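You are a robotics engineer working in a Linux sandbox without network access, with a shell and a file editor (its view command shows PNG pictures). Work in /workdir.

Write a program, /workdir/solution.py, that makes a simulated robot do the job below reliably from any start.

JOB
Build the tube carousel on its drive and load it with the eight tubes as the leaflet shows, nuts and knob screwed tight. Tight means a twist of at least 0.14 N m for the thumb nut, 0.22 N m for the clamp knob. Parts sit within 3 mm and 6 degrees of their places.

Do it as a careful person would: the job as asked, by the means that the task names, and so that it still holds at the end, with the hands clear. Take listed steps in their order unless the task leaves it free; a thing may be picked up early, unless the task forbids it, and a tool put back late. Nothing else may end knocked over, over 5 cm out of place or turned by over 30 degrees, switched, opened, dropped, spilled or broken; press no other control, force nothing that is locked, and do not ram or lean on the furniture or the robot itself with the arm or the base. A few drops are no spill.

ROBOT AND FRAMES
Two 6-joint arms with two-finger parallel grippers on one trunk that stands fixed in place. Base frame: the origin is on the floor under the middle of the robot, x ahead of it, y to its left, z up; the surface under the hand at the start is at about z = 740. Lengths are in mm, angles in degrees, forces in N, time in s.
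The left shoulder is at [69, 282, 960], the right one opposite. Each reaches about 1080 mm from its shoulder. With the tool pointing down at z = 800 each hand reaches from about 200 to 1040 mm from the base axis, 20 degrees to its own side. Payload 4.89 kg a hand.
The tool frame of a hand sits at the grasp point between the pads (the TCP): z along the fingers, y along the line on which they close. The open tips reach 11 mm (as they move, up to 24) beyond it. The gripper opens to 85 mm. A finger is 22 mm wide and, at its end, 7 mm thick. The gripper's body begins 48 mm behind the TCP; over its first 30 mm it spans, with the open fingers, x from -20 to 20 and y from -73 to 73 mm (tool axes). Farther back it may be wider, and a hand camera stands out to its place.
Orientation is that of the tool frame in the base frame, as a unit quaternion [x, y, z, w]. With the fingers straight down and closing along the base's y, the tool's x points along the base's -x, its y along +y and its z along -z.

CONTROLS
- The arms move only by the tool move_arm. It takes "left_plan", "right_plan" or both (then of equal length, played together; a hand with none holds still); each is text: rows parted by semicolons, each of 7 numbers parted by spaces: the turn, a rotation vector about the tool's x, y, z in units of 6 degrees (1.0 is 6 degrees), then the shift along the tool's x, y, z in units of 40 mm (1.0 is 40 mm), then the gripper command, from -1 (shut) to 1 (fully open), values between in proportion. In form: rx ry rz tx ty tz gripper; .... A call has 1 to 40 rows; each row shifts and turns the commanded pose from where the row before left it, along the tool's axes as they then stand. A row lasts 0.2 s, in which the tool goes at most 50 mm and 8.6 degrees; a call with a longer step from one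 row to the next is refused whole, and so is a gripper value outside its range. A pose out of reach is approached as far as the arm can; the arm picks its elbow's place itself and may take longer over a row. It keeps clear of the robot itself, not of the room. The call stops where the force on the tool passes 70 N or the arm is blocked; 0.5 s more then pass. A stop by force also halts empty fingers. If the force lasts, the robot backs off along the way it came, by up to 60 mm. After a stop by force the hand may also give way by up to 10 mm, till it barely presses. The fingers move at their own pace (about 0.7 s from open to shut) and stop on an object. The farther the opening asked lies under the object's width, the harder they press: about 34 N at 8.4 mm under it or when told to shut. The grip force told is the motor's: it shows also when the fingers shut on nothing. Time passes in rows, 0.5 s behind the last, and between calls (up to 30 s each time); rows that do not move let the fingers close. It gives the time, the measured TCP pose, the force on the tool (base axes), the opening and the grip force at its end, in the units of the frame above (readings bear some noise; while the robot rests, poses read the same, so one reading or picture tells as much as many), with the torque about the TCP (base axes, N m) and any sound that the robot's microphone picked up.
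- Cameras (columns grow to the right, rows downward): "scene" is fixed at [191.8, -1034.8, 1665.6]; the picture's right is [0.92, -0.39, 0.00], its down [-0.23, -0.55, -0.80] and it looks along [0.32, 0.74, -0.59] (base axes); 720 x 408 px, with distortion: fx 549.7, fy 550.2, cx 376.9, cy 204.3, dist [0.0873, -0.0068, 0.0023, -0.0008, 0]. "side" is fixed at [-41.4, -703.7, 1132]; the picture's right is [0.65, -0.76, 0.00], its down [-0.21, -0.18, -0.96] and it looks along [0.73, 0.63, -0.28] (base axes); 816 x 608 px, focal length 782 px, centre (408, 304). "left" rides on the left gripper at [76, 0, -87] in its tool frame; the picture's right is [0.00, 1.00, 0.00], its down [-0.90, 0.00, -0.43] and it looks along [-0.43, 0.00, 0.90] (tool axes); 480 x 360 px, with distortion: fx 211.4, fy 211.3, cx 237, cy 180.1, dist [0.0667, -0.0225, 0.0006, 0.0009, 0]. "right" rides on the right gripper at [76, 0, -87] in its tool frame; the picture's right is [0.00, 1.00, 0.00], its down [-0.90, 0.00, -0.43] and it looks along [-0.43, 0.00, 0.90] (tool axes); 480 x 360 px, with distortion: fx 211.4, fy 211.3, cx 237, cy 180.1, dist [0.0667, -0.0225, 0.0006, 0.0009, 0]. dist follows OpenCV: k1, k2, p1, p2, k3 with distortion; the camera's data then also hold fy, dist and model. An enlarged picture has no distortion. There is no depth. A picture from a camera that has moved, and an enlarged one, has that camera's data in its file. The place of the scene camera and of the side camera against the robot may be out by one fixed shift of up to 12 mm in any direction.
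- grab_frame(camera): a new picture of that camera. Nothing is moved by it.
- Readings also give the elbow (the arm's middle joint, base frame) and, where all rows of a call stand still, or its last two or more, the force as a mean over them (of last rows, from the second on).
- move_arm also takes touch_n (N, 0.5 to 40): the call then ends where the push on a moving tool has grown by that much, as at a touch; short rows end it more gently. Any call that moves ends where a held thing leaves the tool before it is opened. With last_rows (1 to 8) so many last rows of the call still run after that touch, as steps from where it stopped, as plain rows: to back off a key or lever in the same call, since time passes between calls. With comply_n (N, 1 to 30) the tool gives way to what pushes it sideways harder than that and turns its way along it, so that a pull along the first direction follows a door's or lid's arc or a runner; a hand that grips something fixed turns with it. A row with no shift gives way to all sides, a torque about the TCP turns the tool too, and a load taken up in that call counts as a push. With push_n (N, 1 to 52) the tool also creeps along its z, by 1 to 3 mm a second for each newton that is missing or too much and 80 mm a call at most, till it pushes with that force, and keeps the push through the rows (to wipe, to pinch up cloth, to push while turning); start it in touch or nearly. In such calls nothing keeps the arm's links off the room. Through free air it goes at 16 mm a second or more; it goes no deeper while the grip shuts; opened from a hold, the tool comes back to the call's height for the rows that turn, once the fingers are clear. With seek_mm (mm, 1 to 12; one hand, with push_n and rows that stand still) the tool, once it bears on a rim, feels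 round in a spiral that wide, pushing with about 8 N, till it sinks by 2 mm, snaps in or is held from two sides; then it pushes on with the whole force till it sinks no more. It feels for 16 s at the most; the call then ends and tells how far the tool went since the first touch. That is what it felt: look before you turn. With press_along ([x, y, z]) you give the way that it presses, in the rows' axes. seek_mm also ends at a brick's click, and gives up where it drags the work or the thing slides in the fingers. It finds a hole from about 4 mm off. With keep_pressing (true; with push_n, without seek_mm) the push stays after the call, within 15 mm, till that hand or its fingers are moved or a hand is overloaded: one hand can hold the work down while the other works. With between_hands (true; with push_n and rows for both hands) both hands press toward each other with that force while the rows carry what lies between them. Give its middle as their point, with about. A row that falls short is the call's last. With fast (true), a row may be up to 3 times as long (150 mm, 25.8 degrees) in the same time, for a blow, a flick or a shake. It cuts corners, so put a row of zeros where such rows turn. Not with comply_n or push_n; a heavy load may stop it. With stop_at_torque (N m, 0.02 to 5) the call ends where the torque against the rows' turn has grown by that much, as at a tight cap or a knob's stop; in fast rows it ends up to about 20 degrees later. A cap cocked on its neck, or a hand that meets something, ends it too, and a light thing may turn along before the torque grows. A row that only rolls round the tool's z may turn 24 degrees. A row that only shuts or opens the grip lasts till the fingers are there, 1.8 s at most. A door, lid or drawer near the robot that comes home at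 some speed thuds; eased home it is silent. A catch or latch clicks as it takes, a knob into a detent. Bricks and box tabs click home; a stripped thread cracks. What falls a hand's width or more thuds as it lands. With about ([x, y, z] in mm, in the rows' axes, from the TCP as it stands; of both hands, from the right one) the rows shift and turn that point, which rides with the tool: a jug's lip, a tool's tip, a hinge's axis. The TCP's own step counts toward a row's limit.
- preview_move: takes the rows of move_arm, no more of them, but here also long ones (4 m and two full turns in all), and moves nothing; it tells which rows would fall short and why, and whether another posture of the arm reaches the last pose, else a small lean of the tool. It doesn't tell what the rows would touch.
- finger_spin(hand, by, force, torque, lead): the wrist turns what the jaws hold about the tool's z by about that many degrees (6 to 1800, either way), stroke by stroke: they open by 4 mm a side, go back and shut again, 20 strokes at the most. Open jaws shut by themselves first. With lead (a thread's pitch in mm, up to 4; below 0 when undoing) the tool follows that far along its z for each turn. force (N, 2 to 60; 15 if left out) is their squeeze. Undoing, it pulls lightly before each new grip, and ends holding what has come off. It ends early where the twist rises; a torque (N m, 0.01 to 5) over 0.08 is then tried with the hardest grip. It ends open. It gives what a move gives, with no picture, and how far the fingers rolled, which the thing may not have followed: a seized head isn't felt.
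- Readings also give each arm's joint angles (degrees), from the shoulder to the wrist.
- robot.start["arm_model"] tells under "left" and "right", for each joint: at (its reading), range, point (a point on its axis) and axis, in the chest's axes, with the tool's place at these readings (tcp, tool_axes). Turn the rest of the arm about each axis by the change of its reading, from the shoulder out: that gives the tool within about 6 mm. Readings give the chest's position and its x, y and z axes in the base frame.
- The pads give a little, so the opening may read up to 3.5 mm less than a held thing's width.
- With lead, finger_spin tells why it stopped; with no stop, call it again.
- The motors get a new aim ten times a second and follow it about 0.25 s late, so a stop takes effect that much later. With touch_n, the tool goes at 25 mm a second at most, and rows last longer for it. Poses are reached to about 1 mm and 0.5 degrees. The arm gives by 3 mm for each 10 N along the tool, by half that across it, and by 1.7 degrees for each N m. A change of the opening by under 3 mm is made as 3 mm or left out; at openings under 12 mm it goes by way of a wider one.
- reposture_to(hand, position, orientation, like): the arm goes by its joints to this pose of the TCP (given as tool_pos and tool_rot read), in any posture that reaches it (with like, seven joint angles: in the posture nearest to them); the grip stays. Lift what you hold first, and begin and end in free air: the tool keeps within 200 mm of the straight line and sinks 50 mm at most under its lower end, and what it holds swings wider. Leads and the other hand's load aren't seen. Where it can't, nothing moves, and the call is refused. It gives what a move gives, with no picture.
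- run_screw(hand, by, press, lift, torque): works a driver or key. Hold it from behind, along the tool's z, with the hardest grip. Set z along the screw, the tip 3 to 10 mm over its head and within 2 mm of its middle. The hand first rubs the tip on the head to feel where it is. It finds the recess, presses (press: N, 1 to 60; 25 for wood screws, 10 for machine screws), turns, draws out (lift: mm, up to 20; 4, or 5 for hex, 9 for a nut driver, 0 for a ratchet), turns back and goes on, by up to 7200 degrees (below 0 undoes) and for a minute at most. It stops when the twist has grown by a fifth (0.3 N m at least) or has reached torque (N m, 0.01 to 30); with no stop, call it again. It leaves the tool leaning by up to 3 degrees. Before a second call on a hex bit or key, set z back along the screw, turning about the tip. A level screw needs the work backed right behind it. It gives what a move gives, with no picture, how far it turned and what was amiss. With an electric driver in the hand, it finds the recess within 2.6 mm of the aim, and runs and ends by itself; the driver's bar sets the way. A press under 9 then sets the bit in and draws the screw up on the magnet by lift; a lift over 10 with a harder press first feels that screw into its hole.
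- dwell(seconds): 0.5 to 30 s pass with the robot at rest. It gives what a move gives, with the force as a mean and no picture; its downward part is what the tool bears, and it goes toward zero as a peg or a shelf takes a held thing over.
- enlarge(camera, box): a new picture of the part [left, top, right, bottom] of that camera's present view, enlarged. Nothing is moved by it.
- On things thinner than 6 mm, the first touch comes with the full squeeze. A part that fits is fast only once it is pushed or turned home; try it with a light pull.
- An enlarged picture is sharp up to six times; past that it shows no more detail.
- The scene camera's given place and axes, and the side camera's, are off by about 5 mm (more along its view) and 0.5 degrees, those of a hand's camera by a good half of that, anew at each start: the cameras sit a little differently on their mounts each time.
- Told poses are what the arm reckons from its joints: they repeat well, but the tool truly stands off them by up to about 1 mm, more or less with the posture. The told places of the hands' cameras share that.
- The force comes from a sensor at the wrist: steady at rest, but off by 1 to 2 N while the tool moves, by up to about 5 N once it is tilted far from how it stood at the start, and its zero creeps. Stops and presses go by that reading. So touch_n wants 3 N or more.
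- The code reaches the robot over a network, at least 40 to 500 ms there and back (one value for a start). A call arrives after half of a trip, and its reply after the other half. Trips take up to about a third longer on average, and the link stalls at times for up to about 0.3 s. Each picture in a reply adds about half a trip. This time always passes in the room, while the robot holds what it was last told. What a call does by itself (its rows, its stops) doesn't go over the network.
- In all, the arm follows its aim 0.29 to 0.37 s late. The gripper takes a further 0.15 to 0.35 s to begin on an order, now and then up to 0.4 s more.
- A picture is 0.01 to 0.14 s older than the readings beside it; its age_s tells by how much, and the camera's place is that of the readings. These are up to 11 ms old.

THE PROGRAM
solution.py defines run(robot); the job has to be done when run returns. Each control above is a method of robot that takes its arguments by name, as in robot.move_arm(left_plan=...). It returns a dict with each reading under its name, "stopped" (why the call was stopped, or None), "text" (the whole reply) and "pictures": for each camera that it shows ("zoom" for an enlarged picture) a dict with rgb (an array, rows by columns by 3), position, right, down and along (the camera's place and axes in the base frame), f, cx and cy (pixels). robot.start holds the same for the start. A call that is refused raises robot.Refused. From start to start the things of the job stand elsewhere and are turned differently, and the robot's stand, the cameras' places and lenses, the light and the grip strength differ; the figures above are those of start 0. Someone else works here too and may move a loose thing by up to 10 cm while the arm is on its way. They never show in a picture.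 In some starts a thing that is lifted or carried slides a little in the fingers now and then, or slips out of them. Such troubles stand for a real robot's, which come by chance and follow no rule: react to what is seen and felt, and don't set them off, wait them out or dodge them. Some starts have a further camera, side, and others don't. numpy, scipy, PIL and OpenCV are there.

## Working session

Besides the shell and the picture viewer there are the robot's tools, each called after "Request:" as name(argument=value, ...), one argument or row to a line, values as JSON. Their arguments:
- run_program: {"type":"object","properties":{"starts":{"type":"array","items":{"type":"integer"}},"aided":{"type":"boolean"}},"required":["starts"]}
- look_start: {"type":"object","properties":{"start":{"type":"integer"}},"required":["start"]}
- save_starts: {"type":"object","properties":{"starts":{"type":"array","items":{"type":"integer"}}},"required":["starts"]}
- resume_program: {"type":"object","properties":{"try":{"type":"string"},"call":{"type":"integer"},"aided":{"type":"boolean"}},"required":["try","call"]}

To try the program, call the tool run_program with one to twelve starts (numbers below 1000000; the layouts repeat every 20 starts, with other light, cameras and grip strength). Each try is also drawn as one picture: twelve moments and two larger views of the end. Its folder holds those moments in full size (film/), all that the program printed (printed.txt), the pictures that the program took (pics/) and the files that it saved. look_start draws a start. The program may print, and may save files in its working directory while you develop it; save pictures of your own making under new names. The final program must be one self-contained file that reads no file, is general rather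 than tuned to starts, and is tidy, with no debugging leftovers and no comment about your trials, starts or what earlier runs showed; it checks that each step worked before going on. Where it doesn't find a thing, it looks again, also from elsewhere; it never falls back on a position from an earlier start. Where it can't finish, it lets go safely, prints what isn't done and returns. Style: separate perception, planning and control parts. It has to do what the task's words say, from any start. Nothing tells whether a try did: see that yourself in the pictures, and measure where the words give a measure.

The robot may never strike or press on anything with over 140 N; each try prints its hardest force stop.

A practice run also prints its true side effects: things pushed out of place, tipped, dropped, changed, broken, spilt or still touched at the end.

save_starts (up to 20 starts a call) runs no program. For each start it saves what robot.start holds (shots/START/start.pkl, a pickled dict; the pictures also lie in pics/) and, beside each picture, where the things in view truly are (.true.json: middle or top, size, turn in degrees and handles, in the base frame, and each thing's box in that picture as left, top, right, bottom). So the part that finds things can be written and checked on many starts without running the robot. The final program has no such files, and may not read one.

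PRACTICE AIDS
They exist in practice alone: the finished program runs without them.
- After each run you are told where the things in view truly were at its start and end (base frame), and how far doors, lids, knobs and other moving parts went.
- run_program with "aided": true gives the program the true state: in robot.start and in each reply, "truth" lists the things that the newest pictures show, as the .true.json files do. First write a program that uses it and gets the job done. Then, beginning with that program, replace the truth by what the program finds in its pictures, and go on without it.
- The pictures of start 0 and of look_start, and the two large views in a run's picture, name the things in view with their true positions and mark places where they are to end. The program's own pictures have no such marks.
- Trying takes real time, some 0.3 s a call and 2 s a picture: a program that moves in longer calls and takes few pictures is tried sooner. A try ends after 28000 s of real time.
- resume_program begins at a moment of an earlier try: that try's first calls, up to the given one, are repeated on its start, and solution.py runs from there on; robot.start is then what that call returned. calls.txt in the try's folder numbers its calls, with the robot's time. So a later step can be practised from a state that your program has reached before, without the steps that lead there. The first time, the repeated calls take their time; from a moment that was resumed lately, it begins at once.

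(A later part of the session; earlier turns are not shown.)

```bash
cd /workdir && ls -la . src src_v1 && cat build.sh && wc -l src/*
```

```text
.:
total 260
drwxr-xr-x  9 agent agent  4096 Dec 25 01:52 .
drwxr-xr-x 22 root  root   4096 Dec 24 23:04 ..
-rwxr-xr-x  1 agent agent   191 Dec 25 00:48 build.sh
-rw-r--r--  1 agent agent   437 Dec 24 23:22 cal0.pkl
-rw-r--r--  1 agent agent  4714 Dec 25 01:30 dev_tail.py
-rw-r--r--  1 agent agent  4347 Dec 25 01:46 devlib.py
-rw-r--r--  1 agent agent   328 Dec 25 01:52 edit.py
-rw-r--r--  1 agent agent   782 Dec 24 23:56 exp.py
-rw-r--r--  1 agent agent  1699 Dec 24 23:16 explib.py
-rw-r--r--  1 agent agent  2591 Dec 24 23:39 explib2.py
-rw-r--r--  1 agent agent   629 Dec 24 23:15 geo.py
-rw-r--r--  1 agent agent   327 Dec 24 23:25 last.sh
-rw-r--r--  1 agent agent  1530 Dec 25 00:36 leaf.pkl
-rw-r--r--  1 agent agent    71 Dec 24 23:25 mkexp.sh
-rw-r--r--  1 agent agent   765 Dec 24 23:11 mont.py
-rw-r--r--  1 agent agent  1225 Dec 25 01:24 ov.py
drwxr-xr-x  2 agent agent  4096 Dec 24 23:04 pics
drwxr-xr-x 45 agent agent  4096 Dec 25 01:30 runs
drwxr-xr-x 22 agent agent  4096 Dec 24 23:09 shots
-rw-r--r--  1 agent agent 78524 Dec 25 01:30 solution.py
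drwxr-xr-x  2 agent agent  4096 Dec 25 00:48 src
drwxr-xr-x  2 agent agent  4096 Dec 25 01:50 src_v1
drwxr-xr-x  3 agent agent  4096 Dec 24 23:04 start0
-rw-r--r--  1 agent agent  1244 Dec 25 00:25 t10.py
-rw-r--r--  1 agent agent  1663 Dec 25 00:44 t11.py
-rw-r--r--  1 agent agent  1697 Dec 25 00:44 t12.py
-rw-r--r--  1 agent agent  1995 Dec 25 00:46 t13.py
-rw-r--r--  1 agent agent   528 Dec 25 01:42 t14.py
-rw-r--r--  1 agent agent  1161 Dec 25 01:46 t15.py
-rw-r--r--  1 agent agent  1569 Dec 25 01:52 t16.py
-rw-r--r--  1 agent agent  1361 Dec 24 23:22 t2.py
-rw-r--r--  1 agent agent  3444 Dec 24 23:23 t3.py
-rw-r--r--  1 agent agent  2176 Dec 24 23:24 t4.py
-rw-r--r--  1 agent agent  1988 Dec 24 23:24 t5.py
-rw-r--r--  1 agent agent  1039 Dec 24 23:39 t6.py
-rw-r--r--  1 agent agent  2594 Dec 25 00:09 t7.py
-rw-r--r--  1 agent agent   648 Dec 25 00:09 t8.py
-rw-r--r--  1 agent agent  1109 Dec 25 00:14 t9.py
-rw-r--r--  1 agent agent  1224 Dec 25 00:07 t_col.py
-rw-r--r--  1 agent agent  3059 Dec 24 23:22 t_geo.py
drwxr-xr-x  2 agent agent  4096 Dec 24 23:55 view
-rw-r--r--  1 agent agent  3418 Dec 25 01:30 x_drop.py

src:
total 96
drwxr-xr-x 2 agent agent  4096 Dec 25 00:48 .
drwxr-xr-x 9 agent agent  4096 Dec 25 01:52 ..
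-rw-r--r-- 1 agent agent  6022 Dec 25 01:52 00_geometry.py
-rw-r--r-- 1 agent agent  6060 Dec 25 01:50 05_things.py
-rw-r--r-- 1 agent agent  2797 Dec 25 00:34 07_body.py
-rw-r--r-- 1 agent agent 11282 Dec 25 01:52 10_edges.py
-rw-r--r-- 1 agent agent 15739 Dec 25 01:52 20_shapes.py
-rw-r--r-- 1 agent agent 11580 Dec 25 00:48 30_planning.py
-rw-r--r-- 1 agent agent  7544 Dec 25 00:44 40_control.py
-rw-r--r-- 1 agent agent  7869 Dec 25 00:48 45_scout.py
-rw-r--r-- 1 agent agent  9653 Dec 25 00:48 50_job.py

src_v1:
total 92
drwxr-xr-x 2 agent agent  4096 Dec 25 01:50 .
drwxr-xr-x 9 agent agent  4096 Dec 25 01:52 ..
-rw-r--r-- 1 agent agent  5250 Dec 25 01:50 00_geometry.py
-rw-r--r-- 1 agent agent  4642 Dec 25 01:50 05_things.py
-rw-r--r-- 1 agent agent  2797 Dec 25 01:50 07_body.py
-rw-r--r-- 1 agent agent  9594 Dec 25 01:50 10_edges.py
-rw-r--r-- 1 agent agent 11463 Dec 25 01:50 20_shapes.py
-rw-r--r-- 1 agent agent 11580 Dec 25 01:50 30_planning.py
-rw-r--r-- 1 agent agent  7544 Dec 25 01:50 40_control.py
-rw-r--r-- 1 agent agent  7869 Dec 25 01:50 45_scout.py
-rw-r--r-- 1 agent agent  9653 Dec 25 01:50 50_job.py
#!/bin/bash
cd /workdir; cat src/*.py > solution.py; [ "$1" = dev ] && cat dev_tail.py >> solution.py; [ -n "$2" ] && cat $2 >> solution.py; python3 -c "import solution" && wc -l solution.py
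  182 src/00_geometry.py
  114 src/05_things.py
   54 src/07_body.py
  222 src/10_edges.py
  310 src/20_shapes.py
  232 src/30_planning.py
  153 src/40_control.py
  156 src/45_scout.py
  210 src/50_job.py
 1633 total
```

```bash
cd /workdir && cat src/00_geometry.py src/05_things.py
```

```text
"""Builds the tube carousel on its drive and loads it with the eight tubes.

The file runs from geometry and the things of the job through perception, planning and control to the
job itself. Lengths are in mm, angles in degrees, forces in N, all in the robot's base frame.
"""
from contextlib import suppress
from copy import copy
from dataclasses import dataclass, replace
from functools import lru_cache
from itertools import product

import cv2
import numpy as np
from scipy.optimize import least_squares
from scipy.spatial.transform import Rotation

# ======================================================================================
# GEOMETRY
# ======================================================================================

X, Y, Z = np.eye(3)


def unit(v):
    v = np.asarray(v, float)
    return v / np.maximum(np.linalg.norm(v, axis=-1, keepdims=True), 1e-9)


def turn(axis, degrees=1.0):
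    return cv2.Rodrigues(np.radians(degrees) * np.asarray(axis, float))[0]


def heading(degrees):
    a = np.radians(degrees)
    return np.stack([np.cos(a), np.sin(a), np.zeros_like(a)], -1)


def bearing(v):
    return float(np.degrees(np.arctan2(v[1], v[0])))


def wrap(degrees, period=360.0):
    return (degrees + period / 2) % period - period / 2


def angle_between(a, b):
    return float(np.degrees(np.arccos(np.clip(unit(a) @ unit(b), -1, 1))))


def swing(a, b):
    """The shortest turn that takes direction a to direction b, as a rotation vector."""
    return unit(np.cross(a, b)) * angle_between(a, b)


def flat_distance(a, b):
    return float(np.hypot(a[0] - b[0], a[1] - b[1]))


def at_height(p, z):
    return np.array([p[0], p[1], z], float)


class Pose:
    """A rigid frame: origin p and axes R (columns)."""

    def __init__(self, p=(0, 0, 0), R=None):
        self.p = np.array(p, float)
        self.R = np.eye(3) if R is None else np.array(R, float)

    def __matmul__(self, other):
        return Pose(self.p + self.R @ other.p, self.R @ other.R)

    def inverse(self):
        return Pose(-self.R.T @ self.p, self.R.T)

    def apply(self, points):
        return np.asarray(points, float) @ self.R.T + self.p

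    def local(self, points):
        return (np.asarray(points, float) - self.p) @ self.R

    def shifted(self, by):
        return Pose(self.p + by, self.R)

    def nudged(self, step):
        """Shifted by step[:3] and turned by the rotation vector step[3:6], in its own axes."""
        return self @ Pose(step[:3], turn(step[3:6]))

    def turn_to(self, other):
        return Rotation.from_matrix(self.R.T @ other.R).as_rotvec(degrees=True)

    @property
    def axis(self):
        return self.R[:, 2]

    @property
    def yaw(self):
        return bearing(self.R[:, 0])

    @property
    def pitch(self):
        """The turn about its y axis, which is to be level, that leans it from upright."""
        return bearing((self.R[2, 2], -self.R[2, 0]))


def upright(p, yaw=0.0):
    return Pose(p, turn(Z, yaw))


def leaning(yaw, pitch):
    return turn(Z, yaw) @ turn(Y, pitch)


def pointing_down(yaw=0.0):
    """Tool axes with the fingers down; at yaw 0 the camera is on the robot's side and looks ahead."""
    return turn(Z, yaw) @ np.diag([-1.0, 1.0, -1.0])


class Solid:
    """A box (half has three sizes) or a cylinder (half is its radius and half its height) about a pose."""

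    def __init__(self, pose, half):
        self.pose, self.half, self.round = pose, np.array(half, float), len(half) == 2

    def placed(self, pose):
        return Solid(pose @ self.pose, self.half)

    def grown(self, by):
        return Solid(self.pose, self.half + by)

    @property
    def top(self):
        return self.hull()[:, 2].max()

    @property
    def bears(self):
        """Whether it is a level slab, broad enough for a dropped part to stay on."""
        return bool(self.pose.axis[2] > 0.99 and self.half[:-1].min() >= 40 and self.half[-1] <= 20)

    def distance(self, points):
        q = np.abs(self.pose.local(points))
        if self.round:
            q = np.stack([np.hypot(q[..., 0], q[..., 1]), q[..., 2]], -1)
        q = q - self.half
        return np.linalg.norm(np.maximum(q, 0), axis=-1) + np.minimum(q.max(-1), 0)

    def entry(self, eye, points):
        """For each point, after what share of the way from the eye to it the solid is met; 1 if it isn't."""
        start = self.pose.local(eye)
        ray = self.pose.local(points) - start + 1e-9
        flat = slice(2 if self.round else 0, 3)
        half = self.half[1:] if self.round else self.half
        bounds = (np.array([-half, half])[:, None] - start[flat]) / ray[:, flat]
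        enter, leave = bounds.min(0).max(1), bounds.max(0).min(1)
        if self.round:
            power = (ray[:, :2] ** 2).sum(1)
            nearest = -(ray[:, :2] @ start[:2]) / power
            spread = np.sqrt(np.maximum(nearest ** 2 - (start[:2] @ start[:2] - self.half[0] ** 2) / power, 0))
            enter, leave = np.maximum(enter, nearest - spread), np.minimum(leave, nearest + spread)
        return np.where(np.maximum(enter, 0) < np.minimum(leave, 1), enter, 1.0)

    def blocks(self, eye, points):
        return self.entry(eye, points) < 1

    def hull(self, spacing=np.inf):
        """Points on its surface: those that span it, and more if they are to lie closer than spacing."""
        ticks = [np.linspace(-h, h, int(2 * h / spacing) + 2) for h in self.half]
        if self.round:
            rim = self.half[0] * heading(np.linspace(0, 360, 10 + int(self.half[0] / 2), endpoint=False))
            return self.pose.apply(np.concatenate([rim + z * Z for z in ticks[1]]))
        grid = np.stack(np.meshgrid(*ticks), -1).reshape(-1, 3)
        return self.pose.apply(grid[np.isclose(np.abs(grid), self.half).any(1)])


def box(low, high):
    return Solid(Pose(np.add(low, high) / 2), np.subtract(high, low) / 2)


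def cylinder(radius, low, high, centre=(0, 0)):
    return Solid(Pose(at_height(centre, (low + high) / 2)), (radius, (high - low) / 2))


# ======================================================================================
# THE THINGS OF THE JOB
# ======================================================================================

TABLE = 740.0
AXIS = np.zeros((1, 3))
STUDS = 50 * heading(45 + 90 * np.arange(4.0))
POCKETS = 74 * heading(22.5 + 45 * np.arange(8.0))
SCREWS = np.array([[x, y, 8.3] for x in (-63, 63) for y in (-68, 68)])
RACK_PLACES = np.array([[x, y, 4] for x in (-24, 24) for y in (-75, -25, 25, 75)])
SHAFT_TOP, STUD_TOP = 132.0, 115.0                  # above the table, on the drive


@dataclass(frozen=True, eq=False)
class Kind:
    """A kind of part. Its frame has the origin in the middle of the underside and z along its axis."""
    name: str
    colour: str
    radius: float
    height: float
    solids: tuple           # the first is the one to hold it by
    seat: float             # how high above the table its underside ends up
    entry: float            # how high the underside is when it first meets what it goes on or into
    grip_width: float
    grip_level: float       # the fingers close on the axis at this level ...
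    grip_depth: float       # ... and this far beyond the TCP,
    floor: float = 0.0      # their tips staying above this level
    squeeze: float = 12.0   # by how much less than its width the jaws are asked to open
    snag: float = 12.0      # how far above its rest it is at least, if it has caught on something
    period: float = 0.0     # the turn after which it looks the same; 0 for a round part
    reversible: bool = False    # whether either end may be its underside
    glide: float = 0.0      # how far it slides down by itself, where the hand can't follow
    thread: float = 0.0     # length of thread that it runs down
    pitch: float = 0.0
    torque: float = 0.0     # N m to tighten it with

    def depth(self, axes):
        """How far the part reaches below its origin when it has these axes."""
        return -min((solid.hull() @ axes[2]).min() for solid in self.solids)


RING = Kind("thrust ring", "brass", 22, 12, (cylinder(22, 0, 12),), seat=36, entry=SHAFT_TOP,
            grip_width=44, grip_level=6, grip_depth=18, reversible=True, glide=28)
LOWER_DISC = Kind("lower disc", "black", 90, 64,
                  (cylinder(16, 8, 48), cylinder(90, 0, 8), *(cylinder(3, 8, 67, s) for s in STUDS)),
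                  seat=48, entry=SHAFT_TOP, grip_width=32, grip_level=33, grip_depth=14, floor=8, period=90)
SPACER = Kind("spacer", "orange", 9, 40, (cylinder(9, 0, 40),), seat=56, entry=STUD_TOP,
              grip_width=18, grip_level=26, grip_depth=14, squeeze=9, reversible=True)
UPPER_DISC = Kind("upper disc", "grey", 90, 22, (cylinder(16, 4, 22), cylinder(90, 0, 4)), seat=96,
                  entry=SHAFT_TOP, grip_width=32, grip_level=13, grip_depth=16, floor=4, period=90)
NUT = Kind("thumb nut", "brass", 11, 14, (cylinder(11, 4, 14), cylinder(7, 0, 4)), seat=100, entry=STUD_TOP,
           grip_width=21.5, grip_level=8, grip_depth=18, squeeze=9, snag=5, thread=6, pitch=1.0, torque=0.2)
KNOB = Kind("clamp knob", "red", 20, 22, (cylinder(20, 8, 22), cylinder(14, 0, 8)), seat=118, entry=SHAFT_TOP,
            grip_width=39.5, grip_level=13, grip_depth=14, snag=6, thread=7.5, pitch=1.25, torque=0.32)
BLUE_TUBE, CREAM_TUBE = (
    Kind(f"{colour}-capped tube", colour, 9, 100, (cylinder(9.2, 84, 100), cylinder(8, 0, 84)), seat=52,
         entry=100, grip_width=18.3, grip_level=88, grip_depth=13, squeeze=6, snag=4.5)
    for colour in ("blue", "cream"))
TUBES = (BLUE_TUBE, CREAM_TUBE)

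# The leaflet's steps: which parts go where on the carousel. With the drive's arrow pointing along -x,
# the blue caps fill the half on the +y side.
STEPS = {RING: AXIS, LOWER_DISC: AXIS, SPACER: STUDS, UPPER_DISC: AXIS, NUT: STUDS, KNOB: AXIS,
         BLUE_TUBE: POCKETS[:4], CREAM_TUBE: POCKETS[4:]}


@dataclass(eq=False)
class Part:
    kind: Kind
    pose: Pose

    @property
    def middle(self):
        return self.pose.apply(self.kind.height / 2 * Z)

    @property
    def lean(self):
        return angle_between(self.pose.axis, Z)

    @property
    def standing(self):
        return self.lean < 12

    def solids(self):
        return [solid.placed(self.pose) for solid in self.kind.solids]

    def hull(self, spacing=np.inf):
        return np.concatenate([solid.hull(spacing) for solid in self.solids()])

    def frames(self):
        """The poses that describe it equally well and whose y axis is level, for the pads to close along."""
        kind, axis = self.kind, self.pose.axis
        if kind.period or not 12 < self.lean < 168:
            return [self.pose @ Pose(R=turn(Z, spin)) for spin in np.arange(0, 360, kind.period or 15)]
        ends = [Pose(self.pose.p, leaning(bearing(axis), self.lean))]
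        if kind.reversible:
            ends.append(ends[0] @ Pose(kind.height * Z, turn(Y, 180)))
        return [end @ Pose(R=turn(Z, spin)) for end in ends for spin in (0, 180)]


# The fixtures, each in its own frame on the table. The drive's arrow points along its -x.
ARROW_SOLIDS = tuple(box((x - 13, -half, 0), (x, half, 9)) for x, half in ((-66, 14.5), (-79, 9.5), (-91, 5)))
DRIVE_SOLIDS = (box((-70, -75, 0), (70, 75, 8)), *ARROW_SOLIDS, cylinder(56, 0, 32), cylinder(24, 32, 36),
                cylinder(8.5, 36, 88), cylinder(4, 88, SHAFT_TOP))
RACK_SOLIDS = (box((-45, -99, 0), (45, 99, 35)), box((-45, -110, 0), (45, 110, 4)))
LEAFLET_SHEET = Pose((0, 0, 2), turn(Y, -60))       # x runs up the sheet from the middle of its foot
LEAFLET_SOLIDS = (box((0, -213, -6), (307, 213, 4)).placed(LEAFLET_SHEET), box((0, -210, 0), (195, 210, 3)),
                  box((80, -150, 0), (195, 150, 130)))
# The rack is screwed to the bench, so the walls and the stores along them stand fixed in its frame.
WALL_SOLIDS = (box((206, -1500, -50), (400, 1500, 1500)), box((-1500, 362, -50), (400, 600, 1500)),
               box((75, -1500, 0), (210, -620, 110)))
TABLE_EDGES = (-605, -920)                          # front and right, in the rack's frame
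```

```bash
cd /workdir && cat src/07_body.py src/10_edges.py
```

```text
# ======================================================================================
# THE ROBOT'S BODY
# ======================================================================================

SIDES = {"left": 1, "right": -1}
WIDE_OPEN = 85.0
PAD_HALF = 11.0
CAMERA = Pose((76.2, 0, -86.6), turn(Y, -25.5) @ turn(Z, 90))        # nominal, in the tool's frame
ROLL_LIMIT = 170.0
UPPER_ARM, FOREARM = 425.0, 392.0
HOUSING = np.array([[0, 0, -100, 39], [0, 0, -130, 41], [0, 0, -160, 43], [0, 0, -195, 46], [80, 0, -101, 27],
                    [55, 0, -118, 22], [-42, 0, -100, 22]], float)   # balls: middle and radius


def tip_reach(opening):
    """How far the finger tips lie beyond the TCP."""
    return 23.7 - 12.7 * ((opening - 15) / 70) ** 2


def gripper_solids(opening):
    """The pads, the links behind them and the palm, in the tool's frame."""
    tip, inner = tip_reach(opening), opening / 2
    finger = [((-PAD_HALF, inner, tip - 20), (PAD_HALF, inner + 7.5, tip)),
              ((-PAD_HALF, inner, tip - 38), (PAD_HALF, inner + 13, tip - 20)),
              ((-15, inner + 1, tip - 56), (15, inner + 30, tip - 38)),
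              ((-20, 10, -95), (20, 62 + opening / 6.5, tip - 56))]
    mirrored = [((a[0], -b[1], a[2]), (b[0], -a[1], b[2])) for a, b in finger]
    return [box(*corners) for corners in finger + mirrored] + [box((-20, -38, -95), (20, 38, -48))]


class Arm:
    """Where an arm's joints lie for a pose of its tool, with the elbow up."""

    def __init__(self, side, tool):
        sign = SIDES[side]
        shoulder = np.array([60, 420 * sign, 960.0])
        wrist = tool.p - 242 * tool.axis
        span = max(flat_distance(wrist, shoulder), 135.0)
        self.bearing = bearing(wrist - shoulder) + sign * np.degrees(np.arcsin(134 / span))
        inward = heading(self.bearing - 90 * sign)
        outward = sign * unit(np.cross(inward, tool.axis))
        self.roll = np.degrees(np.arctan2(-outward @ tool.R[:, 1], -outward @ tool.R[:, 0]))
        end = wrist - 100 * outward - 127 * inward
        length, ahead = np.linalg.norm(end - shoulder), unit(end - shoulder)
        self.stretch = length / (UPPER_ARM + FOREARM)
        self.possible = (0.27 < self.stretch < 0.98 and span > 240 and abs(self.roll) < ROLL_LIMIT
                         and abs(inward @ tool.axis) < 0.88)
        along = min((UPPER_ARM ** 2 - FOREARM ** 2 + length ** 2) / (2 * length), UPPER_ARM)
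        self.elbow = shoulder + along * ahead + np.sqrt(UPPER_ARM ** 2 - along ** 2) * sign * np.cross(inward, ahead)
        joints = np.array([wrist, wrist - 100 * outward, end + 63 * inward, end, self.elbow])
        forearm = np.linspace(end, self.elbow, 8)[1:-1]
        self.balls = np.concatenate([np.c_[joints, [62, 62, 55, 62, 70]], np.c_[forearm, [45] * 6]])


# ======================================================================================
# PERCEPTION: pictures, and fitting outlines of known shape to their edges
# ======================================================================================

ANY = np.zeros(3)                       # colour changes expected when stepping outward over an edge
BRIGHTER = unit([1, 1, 1])
DARKER = -BRIGHTER


class View:
    """An undistorted picture from a hand camera, balanced so that the table is a grey of brightness 1,
    with the solids that may hide what is looked for."""

    def __init__(self, picture, tool, mount, white, solids=()):
        self.rgb = np.asarray(picture["rgb"])
        self.f = float(picture["f"])
        self.centre = np.array([picture["cx"], picture["cy"]], float) - 0.5
        self.tool, self.camera, self.solids = tool, tool @ mount, solids
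        self.balanced = np.minimum(self.rgb / np.asarray(white, float), 255 / max(white)).astype(np.float32)
        self.prepare()

    def prepare(self):
        self.size = np.array(self.balanced.shape[1::-1])
        self.smooth = cv2.GaussianBlur(self.balanced, (0, 0), 0.9)
        self.grad = [cv2.Sobel(self.smooth, cv2.CV_32F, *d, ksize=3) / 8 for d in ((1, 0), (0, 1))]
        power = (self.grad[0] ** 2 + self.grad[1] ** 2).sum(2)
        self.noise = max(float(np.sqrt(np.median(power))), 0.003)

    def coarser(self, pixel_size, point):
        """The same view with pixels that measure at least so much at the point."""
        view, scale = copy(self), min(float(self.pixel_size(point)) / pixel_size, 1.0)
        view.f, view.centre = self.f * scale, (self.centre + 0.5) * scale - 0.5
        view.balanced = cv2.resize(self.balanced, None, fx=scale, fy=scale, interpolation=cv2.INTER_AREA)
        view.prepare()
        return view

    def project(self, points):
        q = self.camera.local(points)
        return q[..., :2] / np.maximum(q[..., 2:], 1.0) * self.f + self.centre

    def pixel_size(self, points):
        return np.maximum(self.camera.local(points)[..., 2], 1.0) / self.f

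    def on_level(self, pixels, z):
        q = (np.asarray(pixels, float) - self.centre) / self.f
        ray = np.concatenate([q, np.ones_like(q[..., :1])], -1) @ self.camera.R.T
        return self.camera.p + ray * (z - self.camera.p[2]) / np.minimum(ray[..., 2:], -1e-3)

    def shows(self, pixels):
        return np.all((pixels >= 3) & (pixels <= self.size - 4), -1)

    def sees(self, points):
        seen = self.shows(self.project(points))
        for solid in self.solids:
            seen &= ~solid.blocks(self.camera.p, points)
        return seen

    def has_bare_backdrop(self, pixels):
        """Which of the pixels show, as far as is known, the table or another surface that things can lie on."""
        ends = self.on_level(pixels, TABLE)
        nearest = {False: np.ones(len(ends)), True: np.ones(len(ends))}
        for solid in self.solids:
            entry = (solid if solid.bears else solid.grown(2.5)).entry(self.camera.p, ends)
            nearest[solid.bears] = np.minimum(nearest[solid.bears], entry)
        return nearest[True] <= nearest[False]

    @staticmethod
    def sample(image, pixels):
        flat = np.asarray(pixels, np.float32).reshape(-1, 2)
        padded = np.zeros((-(-len(flat) // 1024) * 1024, 2), np.float32)
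        padded[:len(flat)] = flat
        values = cv2.remap(image, padded.reshape(-1, 1024, 2), None, cv2.INTER_LINEAR,
                           borderMode=cv2.BORDER_REPLICATE)
        return values.reshape(len(padded), -1)[:len(flat)].reshape(np.shape(pixels)[:-1] + image.shape[2:])


class Outline:
    """Points on a model's edges, each with its outward and its running direction and its colour change."""

    def __init__(self, points, outward, along, change):
        self.points = np.asarray(points, float)
        self.outward, self.along, self.change = (
            np.broadcast_to(np.asarray(v, float), self.points.shape) for v in (outward, along, change))

    def placed(self, pose):
        return Outline(pose.apply(self.points), self.outward @ pose.R.T, self.along @ pose.R.T, self.change)

    def only(self, keep):
        return Outline(self.points[keep], self.outward[keep], self.along[keep], self.change[keep])


def joined(*outlines):
    return Outline(*(np.concatenate([getattr(o, name) for o in outlines])
                     for name in ("points", "outward", "along", "change")))


def circle(centre, radius, change=ANY, count=24):
    angles = 360 * (np.arange(count) + 0.5) / count
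    return Outline(centre + radius * heading(angles), heading(angles), heading(angles + 90), change)


def line(start, end, outward, change=ANY, count=12):
    share = (np.arange(count)[:, None] + 0.5) / count
    start, end = np.asarray(start, float), np.asarray(end, float)
    return Outline(start + share * (end - start), outward, unit(end - start), change)


def polygon(corners, change=ANY, count=12):
    corners = np.asarray(corners, float)
    return joined(*(line(a, b, unit((a + b) / 2 - corners.mean(0)), change, count)
                    for a, b in zip(corners, np.roll(corners, 1, 0))))


def rims(eye, centre, radius, near, far, change=ANY, count=24):
    """A circle whose side facing the point eye lies at the level near, and the rest at the level far."""
    rim = circle(at_height(centre, 0), radius, change, count)
    rim.points[:, 2] = np.where(((eye - rim.points) * rim.outward).sum(1) > 0, near, far)
    return rim


def flanks(eye, centre, radius, low, high, change=ANY, count=8):
    """The two lines that bound an upright cylinder as it is seen from the point eye."""
    spread = np.degrees(np.arccos(min(radius / max(flat_distance(eye, centre), 1e-6), 1.0)))
    sides = [heading(bearing(eye - at_height(centre, 0)) + s * spread) for s in (-1, 1)]
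    return joined(*(line(at_height(centre, low) + radius * s, at_height(centre, high) + radius * s, s, change,
                         count) for s in sides))


def near_rim(eye, centre, radius, level, near=True, change=ANY, count=40):
    """The part of an upright cylinder's rim that lies on the side facing the point eye, or else the rest."""
    rim = circle(at_height(centre, level), radius, change, count)
    return rim.only((((eye - rim.points) * rim.outward).sum(1) > 0) == near)


def silhouette(eye, radius, low, high, change=ANY, centre=(0, 0), count=40):
    """All that bounds an upright cylinder as it is seen from the point eye."""
    arcs = [near_rim(eye, centre, radius, level, not face_seen, change, count)
            for level, face_seen in ((low, eye[2] < low), (high, eye[2] > high))]
    seen_length = (high - low) * flat_distance(eye, centre) / np.linalg.norm(eye - at_height(centre, high))
    points = int(min(seen_length / (6.3 * radius), 0.4) * count)
    return joined(*arcs, flanks(eye, centre, radius, low, high, change, points))


def barrel(eye, radius, low, high, change=ANY, count=40):
    """An upright cylinder's silhouette, and the edge between its side and the end face that shows."""
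    return joined(silhouette(eye, radius, low, high, change, count=count),
                  *(near_rim(eye, (0, 0), radius - 0.2, level, count=count // 2)
                    for level, face_seen in ((low, eye[2] < low), (high, eye[2] > high)) if face_seen))


def image_normals(view, outline):
    """Pixels of the outline, and the unit normals there that point outward in the picture."""
    pixels = view.project(outline.points)
    run = unit(view.project(outline.points + 0.1 * outline.along) - pixels)
    normal = np.stack([run[:, 1], -run[:, 0]], 1)
    out = view.project(outline.points + 0.1 * outline.outward) - pixels
    return pixels, normal * np.where((normal * out).sum(1) < 0, -1, 1)[:, None]


def edge_slopes(view, pixels, normal, change):
    """The expected colour change across and along edges at these pixels; where none is expected any counts."""
    gx, gy = (view.sample(g, pixels) for g in view.grad)
    nx, ny = normal[..., :1], normal[..., 1:]
    across, lengthwise = gx * nx + gy * ny, gx * ny - gy * nx
    expected = np.any(change != 0, -1)
    return (np.where(expected, (across * change).sum(-1), np.linalg.norm(across, axis=-1)),
            np.where(expected, np.abs((lengthwise * change).sum(-1)), np.linalg.norm(lengthwise, axis=-1)))


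def agreement(view, outline, shifts):
    """For each shift of the outline, about how many of its points have an edge running along them."""
    _, normal = image_normals(view, outline)
    pixels = view.project(outline.points + shifts[:, None])
    across, lengthwise = edge_slopes(view, pixels, normal, outline.change)
    power = across ** 2 + lengthwise ** 2 + (4 * view.noise) ** 2
    return (view.shows(pixels) * (across * np.abs(across) - lengthwise ** 2) / power).sum(1)


def find_edges(view, outline, reach):
    """For each point the pixel of the best edge within reach (mm), its normal, and whether there is one."""
    pixels, normal = image_normals(view, outline)
    span = np.maximum(reach / view.pixel_size(outline.points), 2.0)
    ticks = np.linspace(-1, 1, 33)
    probes = pixels[:, None] + (span[:, None] * ticks)[..., None] * normal[:, None]
    response, lengthwise = edge_slopes(view, probes, normal[:, None], outline.change[:, None])
    mid = response[:, 1:-1]
    peak = (mid >= response[:, :-2]) & (mid > response[:, 2:]) & (mid > 2 * view.noise)
    peak &= lengthwise[:, 1:-1] < 0.7 * mid
    merit = peak * np.sqrt(np.maximum(mid, 0)) * np.exp(-ticks[1:-1] ** 2)
    rows, best = np.arange(len(pixels)), merit.argmax(1) + 1
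    before, at, after = (response[rows, best + k] for k in (-1, 0, 1))
    vertex = np.clip(0.5 * (before - after) / np.minimum(before - 2 * at + after, -1e-9), -1, 1)
    found = pixels + normal * (span * (ticks[best] + vertex * (ticks[1] - ticks[0])))[:, None]
    return found, normal, (merit.max(1) > 0) & view.shows(found)


def fit_edges(view, outline, place, firmness, reaches):
    """Adjusts parameters, each tied to zero by its firmness, until the outline at place(parameters) lies on
    the picture's edges. Returns the pose and the share of the outline that has an edge right there."""
    params, tie = np.zeros(len(firmness)), np.diag(np.square(firmness) + 1e-6)
    for reach in reaches:
        placed = outline.placed(place(params))
        found, normal, valid = find_edges(view, placed, reach)
        if valid.sum() < 10:
            return place(params), 0.0
        scale = view.pixel_size(placed.points)

        def misses(p):
            return (scale * ((view.project(place(p).apply(outline.points)) - found) * normal).sum(1))[valid]

        miss = misses(params)
        slope = np.stack([(misses(params + 0.01 * e) - miss) / 0.01 for e in np.eye(len(params))], 1)
        step = np.zeros(len(params))
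        for width in reach * np.array([1, 0.6, 0.4, 0.3, 0.3]):
            weight = 1 / (1 + ((miss + slope @ step) / width) ** 2) ** 2
            step = -np.linalg.solve(slope.T @ (weight[:, None] * slope) + tie,
                                    slope.T @ (weight * miss) + tie @ params)
        params = params + step
    on_edge = np.abs(misses(params)) < 0.3 + 0.6 * scale[valid]
    return place(params), on_edge.sum() / len(valid)
```

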